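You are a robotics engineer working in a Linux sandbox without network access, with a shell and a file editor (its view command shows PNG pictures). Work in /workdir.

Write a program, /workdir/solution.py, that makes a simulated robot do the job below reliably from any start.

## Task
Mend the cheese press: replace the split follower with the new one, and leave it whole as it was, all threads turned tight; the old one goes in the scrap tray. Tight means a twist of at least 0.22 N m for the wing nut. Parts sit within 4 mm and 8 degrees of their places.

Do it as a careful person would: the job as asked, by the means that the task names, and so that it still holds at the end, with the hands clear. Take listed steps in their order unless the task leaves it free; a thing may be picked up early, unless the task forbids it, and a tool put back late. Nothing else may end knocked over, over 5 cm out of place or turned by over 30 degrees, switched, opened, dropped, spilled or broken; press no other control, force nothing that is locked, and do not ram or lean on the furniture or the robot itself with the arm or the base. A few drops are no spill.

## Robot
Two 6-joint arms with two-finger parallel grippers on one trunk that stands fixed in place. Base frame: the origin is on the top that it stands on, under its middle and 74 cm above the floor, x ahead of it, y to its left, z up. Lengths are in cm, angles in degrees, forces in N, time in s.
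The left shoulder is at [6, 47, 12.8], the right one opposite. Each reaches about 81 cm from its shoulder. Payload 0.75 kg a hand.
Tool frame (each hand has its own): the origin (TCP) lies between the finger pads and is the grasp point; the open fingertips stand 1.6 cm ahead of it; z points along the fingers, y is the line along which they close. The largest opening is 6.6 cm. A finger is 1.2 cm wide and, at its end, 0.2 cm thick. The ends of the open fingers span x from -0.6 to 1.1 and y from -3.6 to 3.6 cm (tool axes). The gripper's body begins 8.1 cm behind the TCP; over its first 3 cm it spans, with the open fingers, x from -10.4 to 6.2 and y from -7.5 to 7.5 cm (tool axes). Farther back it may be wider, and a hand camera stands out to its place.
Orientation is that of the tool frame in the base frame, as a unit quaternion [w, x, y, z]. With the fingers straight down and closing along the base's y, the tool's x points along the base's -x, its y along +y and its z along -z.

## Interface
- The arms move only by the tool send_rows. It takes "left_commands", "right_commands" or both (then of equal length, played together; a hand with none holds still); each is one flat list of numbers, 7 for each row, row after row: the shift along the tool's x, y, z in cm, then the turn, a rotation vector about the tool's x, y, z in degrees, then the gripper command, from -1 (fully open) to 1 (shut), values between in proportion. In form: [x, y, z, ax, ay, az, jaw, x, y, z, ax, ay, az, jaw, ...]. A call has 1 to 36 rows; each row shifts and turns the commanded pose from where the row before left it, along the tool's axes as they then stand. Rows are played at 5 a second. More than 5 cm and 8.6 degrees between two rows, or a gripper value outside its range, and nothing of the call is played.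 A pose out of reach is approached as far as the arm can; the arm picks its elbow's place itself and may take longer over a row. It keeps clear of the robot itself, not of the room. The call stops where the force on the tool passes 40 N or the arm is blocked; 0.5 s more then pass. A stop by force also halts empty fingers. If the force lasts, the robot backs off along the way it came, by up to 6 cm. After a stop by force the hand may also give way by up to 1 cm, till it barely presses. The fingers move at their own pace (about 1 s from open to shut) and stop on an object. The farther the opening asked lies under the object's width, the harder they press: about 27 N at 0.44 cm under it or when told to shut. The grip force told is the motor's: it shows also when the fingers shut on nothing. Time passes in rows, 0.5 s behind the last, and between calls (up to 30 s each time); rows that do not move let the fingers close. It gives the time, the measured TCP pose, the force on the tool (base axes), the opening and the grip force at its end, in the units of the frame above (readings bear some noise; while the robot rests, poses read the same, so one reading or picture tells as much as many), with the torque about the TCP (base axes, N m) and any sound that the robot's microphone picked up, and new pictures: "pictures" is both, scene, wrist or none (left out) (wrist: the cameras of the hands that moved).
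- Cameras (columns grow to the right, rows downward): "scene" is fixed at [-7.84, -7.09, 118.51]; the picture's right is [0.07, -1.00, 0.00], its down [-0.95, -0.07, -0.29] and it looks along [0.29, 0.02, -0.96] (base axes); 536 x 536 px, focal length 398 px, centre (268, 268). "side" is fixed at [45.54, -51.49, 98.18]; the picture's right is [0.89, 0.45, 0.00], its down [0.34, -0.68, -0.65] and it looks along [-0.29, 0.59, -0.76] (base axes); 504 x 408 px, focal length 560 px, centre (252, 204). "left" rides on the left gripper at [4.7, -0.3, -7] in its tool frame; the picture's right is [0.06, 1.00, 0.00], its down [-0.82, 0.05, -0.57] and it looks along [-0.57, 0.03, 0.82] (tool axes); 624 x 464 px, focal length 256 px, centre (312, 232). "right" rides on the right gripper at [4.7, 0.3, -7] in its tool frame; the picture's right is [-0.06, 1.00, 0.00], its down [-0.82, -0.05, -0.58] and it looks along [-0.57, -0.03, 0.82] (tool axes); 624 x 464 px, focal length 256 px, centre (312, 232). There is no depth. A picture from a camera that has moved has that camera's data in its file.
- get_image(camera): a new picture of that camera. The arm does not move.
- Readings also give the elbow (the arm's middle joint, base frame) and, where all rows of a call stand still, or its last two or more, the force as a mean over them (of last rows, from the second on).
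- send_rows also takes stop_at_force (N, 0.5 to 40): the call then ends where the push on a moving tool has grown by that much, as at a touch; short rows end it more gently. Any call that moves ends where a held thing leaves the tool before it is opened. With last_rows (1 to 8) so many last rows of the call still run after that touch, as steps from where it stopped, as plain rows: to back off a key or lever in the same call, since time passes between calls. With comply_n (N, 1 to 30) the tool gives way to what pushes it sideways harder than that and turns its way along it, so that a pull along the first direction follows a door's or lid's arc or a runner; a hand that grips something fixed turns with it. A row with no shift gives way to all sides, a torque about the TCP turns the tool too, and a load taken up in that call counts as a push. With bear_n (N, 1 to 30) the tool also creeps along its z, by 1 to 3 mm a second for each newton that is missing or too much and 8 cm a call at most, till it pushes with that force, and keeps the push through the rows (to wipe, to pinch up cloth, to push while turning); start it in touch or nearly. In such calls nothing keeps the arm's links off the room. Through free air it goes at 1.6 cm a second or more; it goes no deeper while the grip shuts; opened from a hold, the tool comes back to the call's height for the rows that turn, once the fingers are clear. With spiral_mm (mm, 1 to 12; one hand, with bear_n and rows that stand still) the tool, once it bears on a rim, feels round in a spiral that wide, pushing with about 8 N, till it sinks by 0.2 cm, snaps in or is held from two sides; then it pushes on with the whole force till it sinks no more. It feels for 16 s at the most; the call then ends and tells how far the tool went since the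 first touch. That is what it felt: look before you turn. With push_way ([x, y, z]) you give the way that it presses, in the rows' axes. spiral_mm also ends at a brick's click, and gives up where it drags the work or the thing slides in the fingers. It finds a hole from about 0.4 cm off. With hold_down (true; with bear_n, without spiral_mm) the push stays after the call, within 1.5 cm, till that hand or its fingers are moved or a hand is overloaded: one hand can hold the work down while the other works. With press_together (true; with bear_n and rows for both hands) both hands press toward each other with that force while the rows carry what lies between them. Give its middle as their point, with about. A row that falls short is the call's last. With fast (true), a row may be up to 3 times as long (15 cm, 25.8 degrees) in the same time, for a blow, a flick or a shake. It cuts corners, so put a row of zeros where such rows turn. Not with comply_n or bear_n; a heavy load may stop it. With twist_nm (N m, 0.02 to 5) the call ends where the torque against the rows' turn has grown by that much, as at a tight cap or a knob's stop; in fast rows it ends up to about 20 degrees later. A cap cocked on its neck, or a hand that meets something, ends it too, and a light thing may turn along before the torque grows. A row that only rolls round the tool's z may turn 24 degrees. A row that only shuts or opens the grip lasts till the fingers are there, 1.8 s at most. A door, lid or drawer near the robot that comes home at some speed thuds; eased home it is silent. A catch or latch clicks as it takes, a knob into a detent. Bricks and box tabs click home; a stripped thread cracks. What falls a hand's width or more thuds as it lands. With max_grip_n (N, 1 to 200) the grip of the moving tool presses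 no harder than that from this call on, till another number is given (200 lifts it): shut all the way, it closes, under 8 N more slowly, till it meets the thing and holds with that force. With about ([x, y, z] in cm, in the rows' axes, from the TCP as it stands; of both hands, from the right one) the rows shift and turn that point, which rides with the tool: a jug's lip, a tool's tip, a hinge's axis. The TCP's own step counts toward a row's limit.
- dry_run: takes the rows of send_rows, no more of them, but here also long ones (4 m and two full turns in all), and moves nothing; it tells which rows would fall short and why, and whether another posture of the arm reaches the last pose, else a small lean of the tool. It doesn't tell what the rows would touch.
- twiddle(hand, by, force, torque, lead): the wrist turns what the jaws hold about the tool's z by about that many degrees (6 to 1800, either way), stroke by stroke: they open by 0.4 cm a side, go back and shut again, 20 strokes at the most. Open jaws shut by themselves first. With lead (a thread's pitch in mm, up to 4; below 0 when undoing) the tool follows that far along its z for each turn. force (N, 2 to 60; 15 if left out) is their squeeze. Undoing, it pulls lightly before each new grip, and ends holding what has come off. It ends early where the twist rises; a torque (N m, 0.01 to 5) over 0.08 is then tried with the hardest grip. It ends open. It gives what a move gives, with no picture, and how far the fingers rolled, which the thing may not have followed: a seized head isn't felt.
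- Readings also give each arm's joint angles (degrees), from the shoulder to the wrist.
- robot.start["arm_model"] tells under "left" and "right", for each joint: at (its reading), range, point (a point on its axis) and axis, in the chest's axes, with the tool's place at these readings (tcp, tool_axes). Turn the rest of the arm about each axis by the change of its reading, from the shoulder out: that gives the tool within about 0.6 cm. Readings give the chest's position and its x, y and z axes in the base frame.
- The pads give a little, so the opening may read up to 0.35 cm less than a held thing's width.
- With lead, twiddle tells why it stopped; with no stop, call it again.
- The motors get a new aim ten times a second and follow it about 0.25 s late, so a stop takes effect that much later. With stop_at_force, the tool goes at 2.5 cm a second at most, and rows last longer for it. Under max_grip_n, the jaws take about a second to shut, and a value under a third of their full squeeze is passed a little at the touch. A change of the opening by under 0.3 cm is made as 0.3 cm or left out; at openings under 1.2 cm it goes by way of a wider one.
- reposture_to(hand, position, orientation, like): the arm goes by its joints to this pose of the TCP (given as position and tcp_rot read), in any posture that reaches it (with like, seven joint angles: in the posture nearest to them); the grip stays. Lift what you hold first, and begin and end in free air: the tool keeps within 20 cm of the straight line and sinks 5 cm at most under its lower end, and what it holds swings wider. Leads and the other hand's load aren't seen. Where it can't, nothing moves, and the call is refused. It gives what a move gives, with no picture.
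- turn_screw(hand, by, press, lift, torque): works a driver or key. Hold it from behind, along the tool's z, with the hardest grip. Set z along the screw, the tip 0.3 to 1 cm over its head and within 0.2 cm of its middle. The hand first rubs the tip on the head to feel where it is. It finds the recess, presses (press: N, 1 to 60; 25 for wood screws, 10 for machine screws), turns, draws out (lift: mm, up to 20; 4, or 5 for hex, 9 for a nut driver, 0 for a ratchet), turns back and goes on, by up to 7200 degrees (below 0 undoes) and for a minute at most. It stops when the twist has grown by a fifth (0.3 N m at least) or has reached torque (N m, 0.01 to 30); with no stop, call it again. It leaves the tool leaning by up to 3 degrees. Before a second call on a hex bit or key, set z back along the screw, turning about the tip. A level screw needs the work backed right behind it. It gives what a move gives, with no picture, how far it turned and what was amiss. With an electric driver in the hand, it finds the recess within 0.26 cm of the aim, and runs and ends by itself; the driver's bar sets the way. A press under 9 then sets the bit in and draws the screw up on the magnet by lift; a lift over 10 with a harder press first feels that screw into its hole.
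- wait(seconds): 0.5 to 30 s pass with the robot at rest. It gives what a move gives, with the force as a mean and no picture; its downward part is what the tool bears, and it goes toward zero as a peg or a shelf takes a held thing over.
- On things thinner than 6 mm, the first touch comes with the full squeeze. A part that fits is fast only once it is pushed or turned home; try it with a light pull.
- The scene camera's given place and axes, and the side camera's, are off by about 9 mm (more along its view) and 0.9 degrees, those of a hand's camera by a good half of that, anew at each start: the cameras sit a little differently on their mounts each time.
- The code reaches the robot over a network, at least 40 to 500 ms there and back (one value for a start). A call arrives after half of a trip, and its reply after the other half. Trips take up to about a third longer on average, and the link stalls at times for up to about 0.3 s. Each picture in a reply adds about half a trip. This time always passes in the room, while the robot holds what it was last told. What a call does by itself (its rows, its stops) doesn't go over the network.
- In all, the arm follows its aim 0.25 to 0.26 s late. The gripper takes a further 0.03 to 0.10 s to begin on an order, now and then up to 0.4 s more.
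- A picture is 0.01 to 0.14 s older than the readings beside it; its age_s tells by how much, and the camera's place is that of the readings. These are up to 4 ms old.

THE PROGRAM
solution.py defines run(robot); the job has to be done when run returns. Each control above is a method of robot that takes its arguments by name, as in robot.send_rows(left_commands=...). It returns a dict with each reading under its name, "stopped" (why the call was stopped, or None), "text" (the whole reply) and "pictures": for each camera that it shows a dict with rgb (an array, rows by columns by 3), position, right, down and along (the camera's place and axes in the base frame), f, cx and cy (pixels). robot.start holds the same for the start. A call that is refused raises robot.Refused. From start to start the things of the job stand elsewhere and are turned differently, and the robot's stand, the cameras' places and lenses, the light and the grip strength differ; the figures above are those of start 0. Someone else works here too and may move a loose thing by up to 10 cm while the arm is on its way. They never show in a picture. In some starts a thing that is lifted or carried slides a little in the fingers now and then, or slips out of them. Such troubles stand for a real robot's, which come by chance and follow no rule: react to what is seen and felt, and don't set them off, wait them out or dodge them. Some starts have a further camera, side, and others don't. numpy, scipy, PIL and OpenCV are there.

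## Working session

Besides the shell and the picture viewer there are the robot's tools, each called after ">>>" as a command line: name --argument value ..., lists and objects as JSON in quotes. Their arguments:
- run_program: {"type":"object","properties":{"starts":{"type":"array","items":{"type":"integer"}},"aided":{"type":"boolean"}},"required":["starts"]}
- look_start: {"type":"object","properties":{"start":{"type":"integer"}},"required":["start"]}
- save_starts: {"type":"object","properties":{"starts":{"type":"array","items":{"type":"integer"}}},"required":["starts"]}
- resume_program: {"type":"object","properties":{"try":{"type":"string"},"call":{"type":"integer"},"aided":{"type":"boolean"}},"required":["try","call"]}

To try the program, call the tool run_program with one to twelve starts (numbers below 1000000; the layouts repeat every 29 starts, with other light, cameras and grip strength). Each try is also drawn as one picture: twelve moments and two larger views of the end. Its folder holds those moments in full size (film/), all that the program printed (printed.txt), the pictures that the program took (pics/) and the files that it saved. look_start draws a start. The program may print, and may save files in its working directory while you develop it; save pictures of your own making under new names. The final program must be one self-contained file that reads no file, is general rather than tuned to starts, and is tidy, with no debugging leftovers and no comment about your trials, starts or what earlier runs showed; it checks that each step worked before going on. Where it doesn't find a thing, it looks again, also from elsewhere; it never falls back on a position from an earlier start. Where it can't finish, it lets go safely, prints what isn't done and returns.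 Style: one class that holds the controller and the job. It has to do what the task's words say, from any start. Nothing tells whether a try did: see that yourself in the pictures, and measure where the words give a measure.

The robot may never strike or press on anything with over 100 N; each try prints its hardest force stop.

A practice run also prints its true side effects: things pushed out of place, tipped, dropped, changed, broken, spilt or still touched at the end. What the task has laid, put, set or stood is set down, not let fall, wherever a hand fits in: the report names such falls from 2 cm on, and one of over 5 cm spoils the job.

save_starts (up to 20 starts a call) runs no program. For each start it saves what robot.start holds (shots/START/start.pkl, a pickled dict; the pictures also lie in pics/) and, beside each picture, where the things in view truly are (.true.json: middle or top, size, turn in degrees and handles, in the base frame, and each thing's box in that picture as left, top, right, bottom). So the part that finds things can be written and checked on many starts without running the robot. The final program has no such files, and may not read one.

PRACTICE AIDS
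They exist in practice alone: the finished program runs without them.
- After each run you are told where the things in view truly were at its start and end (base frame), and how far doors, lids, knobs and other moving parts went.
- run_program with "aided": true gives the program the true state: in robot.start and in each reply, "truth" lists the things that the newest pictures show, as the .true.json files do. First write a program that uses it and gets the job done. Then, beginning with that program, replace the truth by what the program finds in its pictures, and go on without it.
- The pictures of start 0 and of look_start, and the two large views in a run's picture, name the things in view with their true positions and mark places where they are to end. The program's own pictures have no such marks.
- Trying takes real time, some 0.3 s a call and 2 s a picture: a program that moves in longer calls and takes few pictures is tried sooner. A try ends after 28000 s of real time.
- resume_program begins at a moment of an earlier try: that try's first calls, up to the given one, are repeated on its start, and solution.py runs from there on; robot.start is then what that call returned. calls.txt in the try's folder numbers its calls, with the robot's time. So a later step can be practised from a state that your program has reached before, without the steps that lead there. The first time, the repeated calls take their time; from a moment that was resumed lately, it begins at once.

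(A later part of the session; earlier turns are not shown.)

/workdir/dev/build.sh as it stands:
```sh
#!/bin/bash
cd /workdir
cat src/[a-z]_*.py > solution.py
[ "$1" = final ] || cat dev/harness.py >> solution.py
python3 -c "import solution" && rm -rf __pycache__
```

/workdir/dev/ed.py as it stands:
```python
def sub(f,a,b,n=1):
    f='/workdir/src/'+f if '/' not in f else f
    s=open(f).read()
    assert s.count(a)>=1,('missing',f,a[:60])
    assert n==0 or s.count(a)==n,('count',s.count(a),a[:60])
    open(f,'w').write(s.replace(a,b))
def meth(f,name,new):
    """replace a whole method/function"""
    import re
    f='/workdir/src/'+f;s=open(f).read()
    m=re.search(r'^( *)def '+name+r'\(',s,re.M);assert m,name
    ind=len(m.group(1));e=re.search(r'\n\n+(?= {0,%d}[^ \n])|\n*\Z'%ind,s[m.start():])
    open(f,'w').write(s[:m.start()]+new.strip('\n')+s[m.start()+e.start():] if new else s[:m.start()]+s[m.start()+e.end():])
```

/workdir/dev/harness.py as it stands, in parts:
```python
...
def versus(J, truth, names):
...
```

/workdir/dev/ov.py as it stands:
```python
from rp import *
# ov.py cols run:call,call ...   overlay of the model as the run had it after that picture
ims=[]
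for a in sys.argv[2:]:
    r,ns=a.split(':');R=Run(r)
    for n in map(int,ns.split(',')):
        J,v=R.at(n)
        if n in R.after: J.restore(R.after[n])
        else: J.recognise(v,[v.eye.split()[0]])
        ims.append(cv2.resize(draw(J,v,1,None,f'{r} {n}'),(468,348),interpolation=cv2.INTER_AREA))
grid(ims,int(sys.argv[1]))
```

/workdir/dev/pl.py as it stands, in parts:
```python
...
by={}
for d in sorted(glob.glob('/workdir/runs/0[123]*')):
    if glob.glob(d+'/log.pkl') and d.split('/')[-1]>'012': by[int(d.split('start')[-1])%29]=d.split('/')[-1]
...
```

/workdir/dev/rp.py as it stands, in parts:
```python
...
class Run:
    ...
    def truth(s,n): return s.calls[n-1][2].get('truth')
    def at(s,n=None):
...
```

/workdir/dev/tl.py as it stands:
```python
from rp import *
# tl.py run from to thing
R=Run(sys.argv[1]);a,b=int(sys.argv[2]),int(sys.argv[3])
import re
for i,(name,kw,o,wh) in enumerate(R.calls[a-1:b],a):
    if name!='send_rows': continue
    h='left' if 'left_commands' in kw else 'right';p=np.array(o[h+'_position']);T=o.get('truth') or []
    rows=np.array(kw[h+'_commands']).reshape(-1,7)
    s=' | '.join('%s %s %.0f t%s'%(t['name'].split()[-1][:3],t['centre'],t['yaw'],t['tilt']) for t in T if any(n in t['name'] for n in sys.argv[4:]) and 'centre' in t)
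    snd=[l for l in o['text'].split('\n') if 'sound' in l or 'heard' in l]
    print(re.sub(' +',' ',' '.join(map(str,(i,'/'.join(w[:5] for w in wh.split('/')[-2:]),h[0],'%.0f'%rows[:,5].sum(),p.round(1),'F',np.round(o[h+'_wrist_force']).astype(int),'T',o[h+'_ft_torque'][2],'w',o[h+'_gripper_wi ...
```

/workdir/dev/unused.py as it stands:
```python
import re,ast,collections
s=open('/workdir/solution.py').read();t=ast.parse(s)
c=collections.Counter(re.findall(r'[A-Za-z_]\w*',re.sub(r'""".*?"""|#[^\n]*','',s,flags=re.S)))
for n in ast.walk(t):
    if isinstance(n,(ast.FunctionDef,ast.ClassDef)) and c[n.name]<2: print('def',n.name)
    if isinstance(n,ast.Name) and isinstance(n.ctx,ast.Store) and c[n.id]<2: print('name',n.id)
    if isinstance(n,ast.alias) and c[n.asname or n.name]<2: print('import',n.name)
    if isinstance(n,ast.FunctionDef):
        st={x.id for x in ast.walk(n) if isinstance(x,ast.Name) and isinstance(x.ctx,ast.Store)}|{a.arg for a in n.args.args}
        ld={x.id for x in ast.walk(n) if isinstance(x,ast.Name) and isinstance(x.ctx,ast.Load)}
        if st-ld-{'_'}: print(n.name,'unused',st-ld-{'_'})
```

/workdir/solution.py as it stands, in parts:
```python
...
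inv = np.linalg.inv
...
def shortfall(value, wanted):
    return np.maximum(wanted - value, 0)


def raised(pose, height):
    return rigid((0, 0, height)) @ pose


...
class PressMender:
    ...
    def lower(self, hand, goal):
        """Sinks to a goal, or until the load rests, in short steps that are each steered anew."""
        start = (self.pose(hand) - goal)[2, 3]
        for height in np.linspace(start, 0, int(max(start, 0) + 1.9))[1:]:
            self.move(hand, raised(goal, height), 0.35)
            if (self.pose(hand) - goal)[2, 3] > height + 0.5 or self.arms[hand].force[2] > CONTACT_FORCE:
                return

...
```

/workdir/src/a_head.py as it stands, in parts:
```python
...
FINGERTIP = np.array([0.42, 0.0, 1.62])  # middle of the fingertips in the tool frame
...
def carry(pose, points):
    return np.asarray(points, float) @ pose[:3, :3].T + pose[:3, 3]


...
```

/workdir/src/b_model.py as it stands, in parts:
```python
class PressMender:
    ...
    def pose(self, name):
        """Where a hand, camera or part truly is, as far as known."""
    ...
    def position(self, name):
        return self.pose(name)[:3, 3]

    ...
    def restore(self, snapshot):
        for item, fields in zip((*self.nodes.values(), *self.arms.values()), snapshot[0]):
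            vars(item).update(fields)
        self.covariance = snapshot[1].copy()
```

```bash
cd /workdir/dev; export OMP_NUM_THREADS=1; cat > q.py <<'E'
from rp import *
R=Run('031_start133');J=R.at()[0]
for s in R.snaps:
    if 208<s[0]<232 and s[0] in R.after:
        J.restore(R.after[s[0]]);print(s[0],s[2],'tips z %.2f'%carry(J.pose('left'),FINGERTIP)[2],'bar z %.2f'%J.position('bar')[2],versus(J,R.truth(s[0]),['bar']))
E
python3 q.py; grep -E "(FIT|SEARCH) (21[0-9]|220) " ../runs/031_start133/printed.txt | cut -c1-150;  python3 tl.py '031*133' 216 227 bar | cut -c1-150; python3 ov.py 2 '031*133:217,220'
```

```text
210 bring/take tips z 21.98 bar z 15.21  | bar [0.13 0.09 0.01] y-0.1
212 bring/take tips z 17.39 bar z 15.21  | bar [0.12 0.04 0.01] y-0.3
216 bring/take tips z 15.51 bar z 15.21  | bar [0.12 0.07 0.01] y-0.3
218 bring/take tips z 20.09 bar z 19.81  | bar [0.14 0.03 0.11] y-0.3 tilt 0.7/1
220 bring/put tips z 3.94 bar z 5.00  | bar [ 0.41 -0.27  1.19] y-1.7 tilt 7.8/1
226 bring/put tips z 0.06 bar z -0.01  | bar [ 0.37 -0.12 -0.01] y-0.5
229 bring/put tips z 3.40 bar z -0.02  | bar [ 0.38 -0.06 -0.02] y-0.4
  FIT 210 bring/take {'bar': 0.71, 'base': 0.86, 'block': 0.92, 'left': 0.8, 'mould': 0.82, 'new fo': 0.84, 'pan': 0.57, 'second': 0.83, 'split ': 0.4
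  FIT 212 bring/take {'bar': 0.6, 'base': 0.75, 'block': 0.92, 'left': 0.94, 'mould': 0.57, 'new fo': 0.92, 'pan': 0.17, 'second': 0.84, 'split ': 0.4
  FIT 216 bring/take {'bar': 0.71, 'base': 0.68, 'block': 0.72, 'left': 0.54, 'mould': 0.52, 'new fo': 0.81, 'second': 0.73, 'split ': 0.44, 'tray': 0
  FIT 218 bring/take {'bar': 0.79, 'base': 0.84, 'left': 0.77, 'mould': 0.87, 'new fo': 0.89, 'pan': 0.0, 'second': 0.82, 'split ': 0.81, 'tray': 0.69
  FIT 220 bring/put {'bar': 0.34, 'base': 0.56, 'left': 0.72}  | bar [ 0.26 -0.11 -0.15] y-0.3 tilt 0.5/1 | base [ 0.52 -0.05 -0.05] y-0.6
  FIT 220 bring/put/refit {'bar': 0.29, 'base': 0.56, 'left': 0.7}  | bar [ 0.28 -0.09 -0.14] y-0.3 tilt 0.6/1 | base [ 0.52 -0.05 -0.05] y-0.6
  SEARCH 220 bring/put/search_nearby bar 0.52  | bar [ 0.41 -0.27  1.19] y-1.7 tilt 7.8/1 | base [ 0.52 -0.05 -0.05] y-0.6
217 rise/move l -0 [19.7 8.2 21.5] F [-2 6 -8] T 0.02 w 3.13 | bar [19.5 8.5 20.6] 77 t1 
219 reach/trave l 32 [4. 21.6 5.6] F [-1 -4 0] T 0.03 w 3.13 | bar [3.9 21.8 4.7] 45 t1 
221 lower/move l -2 [3.7 21.9 4.6] F [0 -6 0] T -0.1 w 3.13 | bar [3.6 22.0 3.7] 47 t8 
222 lower/move l 0 [3.6 22.2 3.5] F [0 4 -3] T 0.09 w 3.13 | bar [3.4 22.3 2.7] 47 t8 
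223 lower/move l 0 [3.5 22.1 2.5] F [1 2 -1] T 0.06 w 3.13 | bar [3.3 22.2 1.7] 46 t4 
224 lower/move l -0 [3.6 22. 1.7] F [1 6 13] T 0.02 w 3.13 | bar [3.4 22.1 0.9] 47 t0 
225 lower/move l 0 [3.5 21.9 1.6] F [0 3 0] T 0.1 w 3.13 | bar [3.4 22.0 0.9] 47 t0 stopped in row 4 (left hand): the force on the tool passed its lim
227 put/grip l 0 [3.5 22. 1.6] F [0 1 -1] T 0.12 w 5.64 | bar [3.4 22.0 0.9] 47 t0 Traceback (most recent call last):
  File "/workdir/dev/ov.py", line 7, in <module>
    J,v=R.at(n)
        ~~~~^^^
  File "/workdir/dev/rp.py", line 17, in at
    sn=s.snaps[-1] if n is None else [x for x in s.snaps if x[0]==n][0]
                                     ~~~~~~~~~~~~~~~~~~~~~~~~~~~~~~~^^^
IndexError: list index out of range
```

View /tmp/a.png

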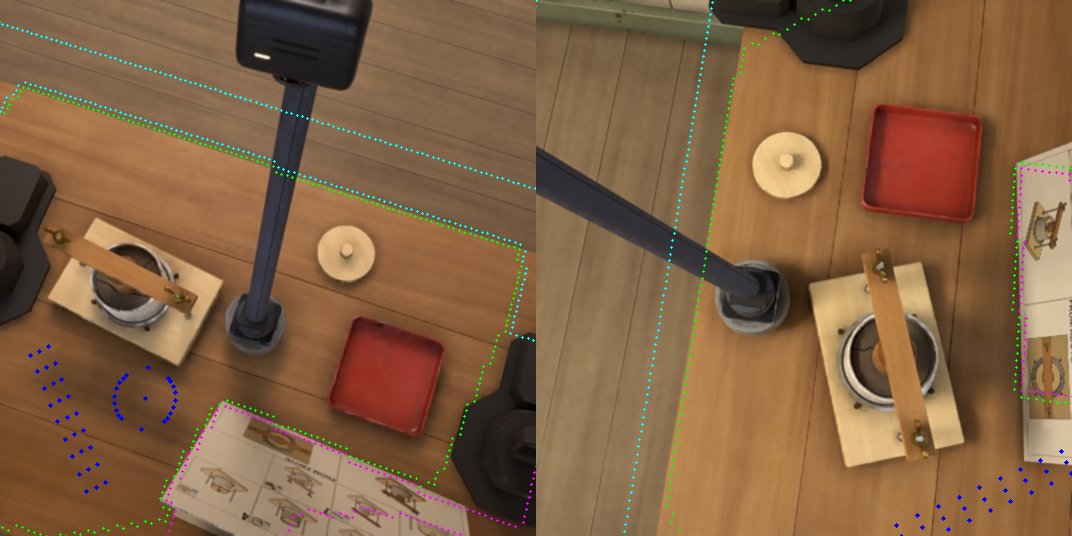

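```bash
cd /workdir/dev; export OMP_NUM_THREADS=1; cat > q.py <<'E'
from ed import *
meth('f_job.py','carrying','''
    def carrying(self, name, parent, local, height):
        """The tool's pose that has the held part at a height over this pose, and the fingertips no lower."""
        place = raised(self.pose(parent) @ local, height)
        pose, floor = place @ inv(self.nodes[name].local), place[2, 3] if parent else height
        return raised(pose, shortfall(carry(pose, FINGERTIP)[2], floor + 0.1))
''')
E
python3 q.py; ./build.sh final; cd ..; python3 dev/unused.py; awk 'length>120{print FILENAME": "FNR": "length}' solution.py; grep -n "truth\|open(\|pickle\|print(" solution.py; grep -n "#" solution.py | grep -v "# -----" | sed 's/.*# //' | tr '\n' '|' | cut -c1-3000; md5sum solution.py; rm -rf src_bak_032; cp -r src src_bak_032; wc -l /tmp/pl10.txt;  cut -c1-200 /tmp/pl10.txt | grep "NOPLAN\|LOOP\|rror"
```

```text
def __init__
672:        pose, heights, rim = self.pose(name), self.heights(name), self.footprint(name)
838:    def footprint(name):
949:        rims = [carry(upright((0, 0, 0), yaw), self.footprint(name)) for yaw in CIRCLE]
1105:            points = np.vstack([points, carry(self.nodes[name].local, self.footprint(name))])
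1366:            if carry(self.pose(name), self.footprint(name))[:, 2].max() < part.entry - 0.15:
1439:                print(f"Setback: {trouble}.")
1482:                print(f"Stopped, as {reason}. Not done: {'; '.join(task[0] for task in tasks[done:])}.")
1485:        print("The press is mended.")
The robot.|which of the seven readings are real joints|how far each joint trails its aim|middle of the fingertips in the tool frame|upper arm and forearm|wrist to TCP|shoulder to wrist with the elbow still bent|an idle hand's place, from its shoulder|the trunk's camera mast|a hand can't come nearer to the column under a shoulder|N; more than the joints' friction feigns|The way of working.|at each step of the job|allowed for the leaning leaflet, at its foot and this far behind that|the headings considered|of the hand, to reach farther or to keep off something|how far the hand leans to right a toppled block, and the bar|the fingertips' height when looking over the table, and at a part|of the table, searched one by one|The press. Its x runs along the bar; a part's origin is the middle of its foot.|how far a part may sit from its place|N m|Colours (RGB) in a picture exposed for the table top.|log brightness of a top, a flank and a bore|brightness and two hues|shares of an outline that a picture has to show|A thing in a picture: the share of its outline that was found, its place, and the whole model for that.|the workspace, in cells of 1 cm|How the parts are handled. tips: the fingertips' height over the foot; width: what they grip;|opening: how wide they come; entry: the height at which the foot enters the press.|After a fall, a part may lean across and along its length by its tilts, or lie in a toppled pose.|the rest are round|how high unknown things may stand|places on the table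 kept free for parts|things that have to be found again|parts that fell and haven't been picked up since|the one that moved last|where to put the held part, in the order to be tried|grasps that have failed on the part to be taken|how far each nut is backed off|What the joint errors don't explain holds only near the posture where it was seen.|these may look dark or bright|what light and shade may add to a step|any long edge may pass for a toppled bar|a load may nudge what lies loose in the press|it may go on out of sight|there may be one behind the table|there may be walls beyond the shoulders|let go aslant, it tips over|so does the block, which is first moved to where there is room for that, if need be|the hand has swung round the stud, which shows where that is|no stud centres these parts|it tips over from there|
9d4b7d6384cdedde5a8775d5b6dc6202  solution.py
29 /tmp/pl10.txt
19 l0 l0 fir:l0/0m5 sec:l0/1m5 bar:l0/0m6 blo:l0/1m4 spl:l1/2m2:r1/0 new:l1/0 blo:l8/0 bar NOPLAN
22 l0 l60 fir:l0/0m6 sec:l3/0m4 bar:l0/0m4 blo:l0/1m3 spl:lL7,3/5m3:r0/0 new:l1/0 blo:l1/0 bar NOPLAN
```

>>> run_program --starts '[1001,1002,1003,1004,1005,1006,1007,1008,1009,1010,1011,1012]'

```text
start 1001: the program ran to its end; ended at 857 s after 385 calls; force stops 0; side effects: none; picture: runs/032_start1001/film.png
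truly, at the start (base frame, cm): press base middle [11.2, 22.1, 9.3], turned 158.0 degrees; whey pan middle [11.2, 22.1, 3.8], turned 158.0 degrees; cheese mould middle [11.2, 22.1, 7.4], turned 158.0 degrees; new follower middle [25.2, -22.9, 1.6], turned -75.0 degrees; pusher block middle [11.2, 22.1, 12.7], turned 158.0 degrees; press bar middle [11.2, 22.1, 16.1], turned 158.0 degrees; wing nut middle [20.5, 18.4, 18.2], turned 158.0 degrees; wing nut middle [2.0, 25.9, 18.2], turned 158.0 degrees; split follower middle [11.2, 22.1, 10.5], turned 158.0 degrees; scrap top [4.0, -18.0, 0.4], turned 90.0 degrees
truly, at the end (base frame, cm): press base middle [11.3, 22.2, 9.3], turned 158.0 degrees; whey pan middle [11.3, 22.2, 3.8], turned 158.0 degrees; cheese mould middle [11.3, 22.2, 7.4], turned 158.0 degrees; new follower middle [11.3, 22.2, 10.5], turned -90.0 degrees; pusher block middle [-10.3, 23.0, 2.5], turned -28.0 degrees; press bar middle [26.5, 51.1, 0.9], turned -89.0 degrees; wing nut middle [27.1, 7.3, 1.2], turned -74.0 degrees; wing nut middle [19.7, 36.3, 1.2], turned -74.0 degrees; split follower middle [4.3, -18.2, 2.0], turned -149.0 degrees; scrap top [4.0, -18.0, 0.4], turned 90.0 degrees
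Setback: the block slipped out of the fingers.
Setback: the block isn't seen where it should be.
Setback: the block isn't seen where it should be.
Setback: the block isn't seen where it should be.
Setback: the block isn't seen where it should be.
Setback: the block isn't seen where it should be.
Stopped, as the block isn't seen where it should be. Not done: fit the block; fit the bar; fit the first nut; run the first nut down; fit the second nut; tighten the second nut; tighten the first nut; make sure that the second nut is still tight; look the press over.

start 1002: the program ran to its end; ended at 1119 s after 609 calls; force stops 0; side effects: none; picture: runs/032_start1002/film.png
truly, at the start (base frame, cm): press base middle [16.1, 21.6, 9.3], turned 80.0 degrees; whey pan middle [16.1, 21.6, 3.8], turned 80.0 degrees; cheese mould middle [16.1, 21.6, 7.4], turned 80.0 degrees; new follower middle [29.3, -25.3, 1.6], turned 151.0 degrees; pusher block middle [16.1, 21.6, 12.7], turned 80.0 degrees; press bar middle [16.1, 21.6, 16.1], turned 80.0 degrees; wing nut middle [14.4, 11.8, 18.2], turned 80.0 degrees; wing nut middle [17.8, 31.5, 18.2], turned 80.0 degrees; split follower middle [16.1, 21.6, 10.5], turned 80.0 degrees; scrap top [9.0, -23.0, 0.4], turned 90.0 degrees
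truly, at the end (base frame, cm): press base middle [16.1, 21.7, 9.3], turned 80.0 degrees; whey pan middle [16.1, 21.7, 3.8], turned 80.0 degrees; cheese mould middle [16.1, 21.7, 7.4], turned 80.0 degrees; new follower middle [16.1, 21.7, 10.5], turned 122.0 degrees; pusher block middle [16.0, 21.7, 12.7], turned 77.0 degrees; press bar middle [16.1, 21.8, 16.1], turned 80.0 degrees; wing nut middle [14.4, 11.9, 18.2], turned -111.0 degrees; wing nut middle [17.8, 31.6, 18.2], turned 128.0 degrees; split follower middle [8.9, -23.2, 2.0], turned 136.0 degrees; scrap top [9.0, -23.0, 0.4], turned 90.0 degrees; scrap tray middle [9.0, -23.0, 1.3], turned 90.0 degrees
The press is mended.

start 1003: the program ran to its end; ended at 1139 s after 617 calls; force stops 0; side effects: none; picture: runs/032_start1003/film.png
truly, at the start (base frame, cm): press base middle [19.6, 8.3, 9.3], turned 77.0 degrees; whey pan middle [19.6, 8.3, 3.8], turned 77.0 degrees; cheese mould middle [19.6, 8.3, 7.4], turned 77.0 degrees; new follower middle [25.0, -16.5, 1.6], turned 36.0 degrees; pusher block middle [19.6, 8.3, 12.7], turned 77.0 degrees; press bar middle [19.6, 8.3, 16.1], turned 77.0 degrees; wing nut middle [17.3, -1.4, 18.2], turned 77.0 degrees; wing nut middle [21.8, 18.0, 18.2], turned 77.0 degrees; split follower middle [19.6, 8.3, 10.5], turned 77.0 degrees; scrap top [4.0, -18.0, 0.4], turned 90.0 degrees; scrap tray middle [4.0, -18.0, 1.3], turned 90.0 degrees
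truly, at the end (base frame, cm): press base middle [19.5, 8.4, 9.3], turned 77.0 degrees; whey pan middle [19.5, 8.4, 3.8], turned 77.0 degrees; cheese mould middle [19.5, 8.4, 7.4], turned 77.0 degrees; new follower middle [19.5, 8.3, 10.5], turned 23.0 degrees; pusher block middle [19.4, 8.2, 12.7], turned 135.0 degrees; press bar middle [19.5, 8.4, 16.1], turned 77.0 degrees; wing nut middle [17.3, -1.4, 18.2], turned 122.0 degrees; wing nut middle [21.7, 18.1, 18.2], turned 111.0 degrees; split follower middle [4.0, -18.4, 2.0], turned 135.0 degrees; scrap top [4.0, -18.0, 0.4], turned 90.0 degrees
Setback: the block isn't seen where it should be.
The press is mended.

start 1004: the program ran to its end; ended at 1048 s after 568 calls; force stops 0; side effects: none; picture: runs/032_start1004/film.png
truly, at the start (base frame, cm): press base middle [22.8, 19.4, 9.3], turned 104.0 degrees; whey pan middle [22.8, 19.4, 3.8], turned 104.0 degrees; cheese mould middle [22.8, 19.4, 7.4], turned 104.0 degrees; new follower middle [26.9, -7.9, 1.6], turned 86.0 degrees; pusher block middle [22.8, 19.4, 12.7], turned 104.0 degrees; press bar middle [22.8, 19.4, 16.1], turned 104.0 degrees; wing nut middle [25.2, 9.7, 18.2], turned 104.0 degrees; wing nut middle [20.4, 29.1, 18.2], turned 104.0 degrees; split follower middle [22.8, 19.4, 10.5], turned 104.0 degrees; scrap top [9.0, -18.0, 0.4], turned 90.0 degrees
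truly, at the end (base frame, cm): press base middle [22.8, 19.4, 9.3], turned 104.0 degrees; whey pan middle [22.8, 19.4, 3.8], turned 104.0 degrees; cheese mould middle [22.8, 19.4, 7.4], turned 104.0 degrees; new follower middle [22.9, 19.4, 10.5], turned 118.0 degrees; pusher block middle [22.8, 19.3, 12.7], turned 60.0 degrees; press bar middle [22.9, 19.3, 16.1], turned 104.0 degrees; wing nut middle [25.2, 9.7, 18.2], turned -45.0 degrees; wing nut middle [20.4, 29.1, 18.2], turned -99.0 degrees; split follower middle [9.2, -18.1, 2.0], turned 164.0 degrees; scrap top [9.0, -18.0, 0.4], turned 90.0 degrees
The press is mended.

start 1005: the program ran to its end; ended at 1248 s after 596 calls; force stops 0; side effects: none; picture: runs/032_start1005/film.png
truly, at the start (base frame, cm): press base middle [9.9, 21.2, 9.3], turned 127.0 degrees; whey pan middle [9.9, 21.2, 3.8], turned 127.0 degrees; cheese mould middle [9.9, 21.2, 7.4], turned 127.0 degrees; new follower middle [23.7, -4.3, 1.6], turned -56.0 degrees; pusher block middle [9.9, 21.2, 12.7], turned 127.0 degrees; press bar middle [9.9, 21.2, 16.1], turned 127.0 degrees; wing nut middle [15.9, 13.2, 18.2], turned 127.0 degrees; wing nut middle [4.0, 29.2, 18.2], turned 127.0 degrees; split follower middle [9.9, 21.2, 10.5], turned 127.0 degrees; scrap top [4.0, -18.0, 0.4], turned 90.0 degrees
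truly, at the end (base frame, cm): press base middle [10.0, 21.3, 9.3], turned 127.0 degrees; whey pan middle [10.0, 21.3, 3.8], turned 127.0 degrees; cheese mould middle [10.0, 21.3, 7.4], turned 127.0 degrees; new follower middle [10.0, 21.2, 10.5], turned 4.0 degrees; pusher block middle [9.9, 21.3, 12.7], turned 118.0 degrees; press bar middle [10.1, 21.2, 16.1], turned 126.0 degrees; wing nut middle [16.0, 13.3, 18.2], turned -71.0 degrees; wing nut middle [4.0, 29.3, 18.2], turned -123.0 degrees; split follower middle [4.3, -18.1, 2.0], turned -135.0 degrees; scrap top [4.0, -18.0, 0.4], turned 90.0 degrees
The press is mended.

start 1006: the program ran to its end; ended at 775 s after 323 calls; force stops 2, the hardest at 40 N; side effects: none; picture: runs/032_start1006/film.png
truly, at the start (base frame, cm): press base middle [15.8, 20.2, 9.3], turned 108.0 degrees; whey pan middle [15.8, 20.2, 3.8], turned 108.0 degrees; cheese mould middle [15.8, 20.2, 7.4], turned 108.0 degrees; new follower middle [20.1, -14.4, 1.6], turned -85.0 degrees; pusher block middle [15.8, 20.2, 12.7], turned 108.0 degrees; press bar middle [15.8, 20.2, 16.1], turned 108.0 degrees; wing nut middle [18.9, 10.7, 18.2], turned 108.0 degrees; wing nut middle [12.6, 29.7, 18.2], turned 108.0 degrees; split follower middle [15.8, 20.2, 10.5], turned 108.0 degrees; scrap top [4.0, -18.0, 0.4], turned 90.0 degrees
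truly, at the end (base frame, cm): press base middle [15.8, 20.2, 9.3], turned 109.0 degrees; whey pan middle [15.8, 20.2, 3.8], turned 109.0 degrees; cheese mould middle [15.7, 20.2, 7.4], turned 108.0 degrees; new follower middle [20.1, -14.4, 1.6], turned -85.0 degrees; pusher block middle [-13.8, 28.1, 2.5], turned 42.0 degrees; press bar middle [-2.9, 23.2, 0.9], turned 106.0 degrees; wing nut middle [23.7, 40.2, 1.2], turned -29.0 degrees; wing nut middle [23.5, 48.1, 1.2], turned -29.0 degrees; split follower middle [23.8, -0.6, 1.6], turned 102.0 degrees; scrap top [4.0, -18.0, 0.4], turned 90.0 degrees
Setback: the right hand met something.
Setback: the right hand met something.
Setback: the right hand met something.
Setback: the right hand met something.
Setback: the right hand met something.
Setback: the right hand met something.
Stopped, as the right hand met something. Not done: put the split follower in the scrap tray; fit the new follower; fit the block; fit the bar; fit the first nut; run the first nut down; fit the second nut; tighten the second nut; tighten the first nut; make sure that the second nut is still tight; look the press over.

start 1007: the program ran to its end; ended at 1022 s after 566 calls; force stops 0; side effects: none; picture: runs/032_start1007/film.png
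truly, at the start (base frame, cm): press base middle [6.8, 21.6, 9.3], turned 154.0 degrees; whey pan middle [6.8, 21.6, 3.8], turned 154.0 degrees; cheese mould middle [6.8, 21.6, 7.4], turned 154.0 degrees; new follower middle [22.1, -7.8, 1.6], turned -91.0 degrees; pusher block middle [6.8, 21.6, 12.7], turned 154.0 degrees; press bar middle [6.8, 21.6, 16.1], turned 154.0 degrees; wing nut middle [15.7, 17.2, 18.2], turned 154.0 degrees; wing nut middle [-2.2, 26.0, 18.2], turned 154.0 degrees; split follower middle [6.8, 21.6, 10.5], turned 154.0 degrees; scrap top [4.0, -18.0, 0.4], turned 90.0 degrees
truly, at the end (base frame, cm): press base middle [6.9, 21.8, 9.3], turned 154.0 degrees; whey pan middle [6.9, 21.8, 3.8], turned 154.0 degrees; cheese mould middle [6.9, 21.7, 7.4], turned 154.0 degrees; new follower middle [7.0, 21.7, 10.5], turned -75.0 degrees; pusher block middle [6.9, 21.8, 12.7], turned 149.0 degrees; press bar middle [6.8, 21.8, 16.1], turned 154.0 degrees; wing nut middle [15.9, 17.4, 18.2], turned -66.0 degrees; wing nut middle [-2.1, 26.1, 18.2], turned -64.0 degrees; split follower middle [5.2, -18.3, 2.0], turned 14.0 degrees; scrap top [4.0, -18.0, 0.4], turned 90.0 degrees
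The press is mended.

start 1008: the program ran to its end; ended at 1275 s after 675 calls; force stops 0; side effects: none; picture: runs/032_start1008/film.png
truly, at the start (base frame, cm): press base middle [10.9, 26.2, 9.3], turned 32.0 degrees; whey pan middle [10.9, 26.2, 3.8], turned 32.0 degrees; cheese mould middle [10.9, 26.2, 7.4], turned 32.0 degrees; new follower middle [20.2, 4.0, 1.6], turned 87.0 degrees; pusher block middle [10.9, 26.2, 12.7], turned 32.0 degrees; press bar middle [10.9, 26.2, 16.1], turned 32.0 degrees; wing nut middle [2.5, 20.8, 18.2], turned 32.0 degrees; wing nut middle [19.4, 31.5, 18.2], turned 32.0 degrees; split follower middle [10.9, 26.2, 10.5], turned 32.0 degrees; scrap top [4.0, -18.0, 0.4], turned 90.0 degrees
truly, at the end (base frame, cm): press base middle [10.9, 26.3, 9.3], turned 32.0 degrees; whey pan middle [10.9, 26.2, 3.8], turned 32.0 degrees; cheese mould middle [11.0, 26.1, 7.4], turned 33.0 degrees; new follower middle [11.0, 25.9, 10.5], turned 42.0 degrees; pusher block middle [10.9, 26.0, 12.7], turned 135.0 degrees; press bar middle [10.9, 26.2, 16.1], turned 32.0 degrees; wing nut middle [2.5, 20.9, 18.2], turned 56.0 degrees; wing nut middle [19.3, 31.7, 18.2], turned 123.0 degrees; split follower middle [3.9, -18.1, 2.0], turned 89.0 degrees; scrap top [4.0, -18.0, 0.4], turned 90.0 degrees
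Setback: the bar doesn't go down into its place.
Setback: the bar doesn't go down into its place.
The press is mended.

start 1009: the program ran to its end; ended at 1104 s after 577 calls; force stops 0; side effects: none; picture: runs/032_start1009/film.png
truly, at the start (base frame, cm): press base middle [6.3, 21.6, 9.3], turned 60.0 degrees; whey pan middle [6.3, 21.6, 3.8], turned 60.0 degrees; cheese mould middle [6.3, 21.6, 7.4], turned 60.0 degrees; new follower middle [17.1, -1.8, 1.6], turned 155.0 degrees; pusher block middle [6.3, 21.6, 12.7], turned 60.0 degrees; press bar middle [6.3, 21.6, 16.1], turned 60.0 degrees; wing nut middle [1.3, 13.0, 18.2], turned 60.0 degrees; wing nut middle [11.4, 30.3, 18.2], turned 60.0 degrees; split follower middle [6.3, 21.6, 10.5], turned 60.0 degrees; scrap top [4.0, -18.0, 0.4], turned 90.0 degrees
truly, at the end (base frame, cm): press base middle [6.3, 21.7, 9.3], turned 60.0 degrees; whey pan middle [6.3, 21.7, 3.8], turned 60.0 degrees; cheese mould middle [6.3, 21.7, 7.4], turned 60.0 degrees; new follower middle [6.3, 21.7, 10.5], turned 110.0 degrees; pusher block middle [6.2, 21.7, 12.7], turned 61.0 degrees; press bar middle [6.3, 21.8, 16.1], turned 60.0 degrees; wing nut middle [1.3, 13.1, 18.2], turned -121.0 degrees; wing nut middle [11.3, 30.4, 18.2], turned 108.0 degrees; split follower middle [4.7, -18.7, 2.0], turned 61.0 degrees; scrap top [4.0, -18.0, 0.4], turned 90.0 degrees
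The press is mended.

start 1010: the program ran to its end; ended at 1090 s after 587 calls; force stops 0; side effects: none; picture: runs/032_start1010/film.png
truly, at the start (base frame, cm): press base middle [14.8, 24.0, 9.3], turned 92.0 degrees; whey pan middle [14.8, 24.0, 3.8], turned 92.0 degrees; cheese mould middle [14.8, 24.0, 7.4], turned 92.0 degrees; new follower middle [24.7, -6.5, 1.6], turned -131.0 degrees; pusher block middle [14.8, 24.0, 12.7], turned 92.0 degrees; press bar middle [14.8, 24.0, 16.1], turned 92.0 degrees; wing nut middle [15.1, 14.0, 18.2], turned 92.0 degrees; wing nut middle [14.4, 34.0, 18.2], turned 92.0 degrees; split follower middle [14.8, 24.0, 10.5], turned 92.0 degrees; scrap top [4.0, -18.0, 0.4], turned 90.0 degrees
truly, at the end (base frame, cm): press base middle [14.7, 24.1, 9.3], turned 92.0 degrees; whey pan middle [14.8, 24.1, 3.8], turned 92.0 degrees; cheese mould middle [14.8, 24.1, 7.4], turned 92.0 degrees; new follower middle [14.8, 24.1, 10.5], turned -146.0 degrees; pusher block middle [14.7, 24.0, 12.7], turned 106.0 degrees; press bar middle [14.8, 24.1, 16.1], turned 92.0 degrees; wing nut middle [15.1, 14.1, 18.2], turned -67.0 degrees; wing nut middle [14.4, 34.1, 18.2], turned -90.0 degrees; split follower middle [4.0, -18.1, 2.0], turned 165.0 degrees; scrap top [4.0, -18.0, 0.4], turned 90.0 degrees
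The press is mended.

start 1011: the program ran to its end; ended at 1130 s after 609 calls; force stops 0; side effects: none; picture: runs/032_start1011/film.png
truly, at the start (base frame, cm): press base middle [20.3, 16.2, 9.3], turned 84.0 degrees; whey pan middle [20.3, 16.2, 3.8], turned 84.0 degrees; cheese mould middle [20.3, 16.2, 7.4], turned 84.0 degrees; new follower middle [21.9, -18.3, 1.6], turned -98.0 degrees; pusher block middle [20.3, 16.2, 12.7], turned 84.0 degrees; press bar middle [20.3, 16.2, 16.1], turned 84.0 degrees; wing nut middle [19.2, 6.2, 18.2], turned 84.0 degrees; wing nut middle [21.4, 26.1, 18.2], turned 84.0 degrees; split follower middle [20.3, 16.2, 10.5], turned 84.0 degrees; scrap top [4.0, -18.0, 0.4], turned 90.0 degrees
truly, at the end (base frame, cm): press base middle [20.2, 16.3, 9.3], turned 84.0 degrees; whey pan middle [20.2, 16.3, 3.8], turned 84.0 degrees; cheese mould middle [20.2, 16.3, 7.4], turned 84.0 degrees; new follower middle [20.3, 16.2, 10.5], turned -75.0 degrees; pusher block middle [20.3, 16.2, 12.7], turned 47.0 degrees; press bar middle [20.3, 16.2, 16.1], turned 84.0 degrees; wing nut middle [19.1, 6.4, 18.2], turned -148.0 degrees; wing nut middle [21.3, 26.2, 18.2], turned 123.0 degrees; split follower middle [4.2, -18.1, 2.0], turned 16.0 degrees; scrap top [4.0, -18.0, 0.4], turned 90.0 degrees
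The press is mended.

start 1012: the program ran to its end; ended at 1158 s after 581 calls; force stops 0; side effects: none; picture: runs/032_start1012/film.png
truly, at the start (base frame, cm): press base middle [19.3, -5.4, 9.3], turned -111.0 degrees; whey pan middle [19.3, -5.4, 3.8], turned -111.0 degrees; cheese mould middle [19.3, -5.4, 7.4], turned -111.0 degrees; new follower middle [2.4, 19.4, 1.6], turned 58.0 degrees; pusher block middle [19.3, -5.4, 12.7], turned -111.0 degrees; press bar middle [19.3, -5.4, 16.1], turned -111.0 degrees; wing nut middle [22.8, 4.0, 18.2], turned -111.0 degrees; wing nut middle [15.7, -14.7, 18.2], turned -111.0 degrees; split follower middle [19.3, -5.4, 10.5], turned -111.0 degrees; scrap top [21.0, 23.0, 0.4], turned -90.0 degrees; leaflet middle [49.0, 10.1, 13.3], turned -85.0 degrees; scrap tray middle [21.0, 23.0, 1.3], turned -90.0 degrees
truly, at the end (base frame, cm): press base middle [19.2, -5.3, 9.3], turned -110.0 degrees; whey pan middle [19.2, -5.3, 3.8], turned -110.0 degrees; cheese mould middle [19.3, -5.3, 7.4], turned -111.0 degrees; new follower middle [19.2, -5.3, 10.5], turned 103.0 degrees; pusher block middle [19.2, -5.3, 12.7], turned -32.0 degrees; press bar middle [19.2, -5.4, 16.1], turned -110.0 degrees; wing nut middle [22.7, 4.1, 18.2], turned -51.0 degrees; wing nut middle [15.8, -14.7, 18.2], turned -27.0 degrees; split follower middle [21.2, 22.9, 2.0], turned -97.0 degrees; scrap top [21.0, 23.0, 0.4], turned -90.0 degrees; scrap tray middle [21.0, 23.0, 1.3], turned -90.0 degrees
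The press is mended.
```

```bash
cd /workdir/dev; cat > lp.py <<'E'
"""lp.py cols run:i,j,k  -> grid of the program's pictures (negative = from the end)"""
import sys,glob,cv2,numpy as np
ims=[]
for a in sys.argv[2:]:
    r,ks=a.split(':');fs=sorted(glob.glob(glob.glob('/workdir/runs/'+r)[0]+'/pics/*.png'),key=lambda f:int(f.split('/')[-1].split('_')[0]))
    for k in ks.split(','):
        im=cv2.resize(cv2.imread(fs[int(k)]),(468,348));cv2.putText(im,r+' '+fs[int(k)].split('/')[-1],(5,18),0,.55,(0,255,255),1);ims.append(im)
c=int(sys.argv[1]);ims+=[ims[0]*0]*(-len(ims)%c)
cv2.imwrite('/tmp/a.png',np.vstack([np.hstack(ims[i:i+c]) for i in range(0,len(ims),c)]))
E
python3 lp.py 3 '032*1001:-4,-2,-1' '032*1006:-12,-11,-1'; tail -n 22 ../runs/032_start1006/calls.txt | cut -c1-200
```

```text
302 716.3 s send_rows
303 718.7 s send_rows
304 725.7 s send_rows
305 730.8 s send_rows
306 731.3 s get_image
307 733.5 s send_rows
308 734.0 s get_image
309 736.2 s send_rows
310 737.8 s send_rows
311 739.3 s send_rows
312 741.7 s send_rows
313 748.2 s send_rows
314 755.0 s send_rows
315 755.6 s get_image
316 757.9 s send_rows
317 758.3 s get_image
318 760.5 s send_rows
319 762.0 s send_rows
320 763.6 s send_rows
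321 765.1 s send_rows
322 767.3 s send_rows
323 774.5 s send_rows
```

View /tmp/a.png

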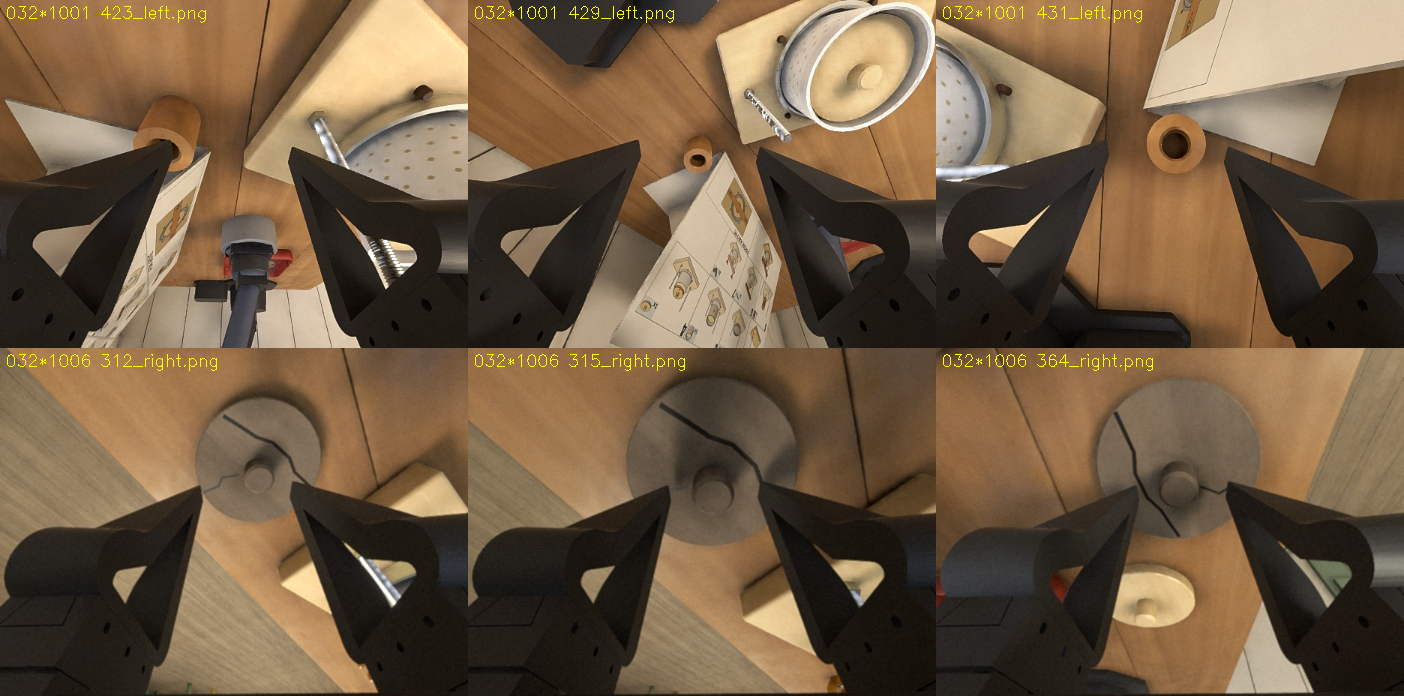

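```bash
cd /workdir/dev; ./build.sh
```

```text
(no output)
```

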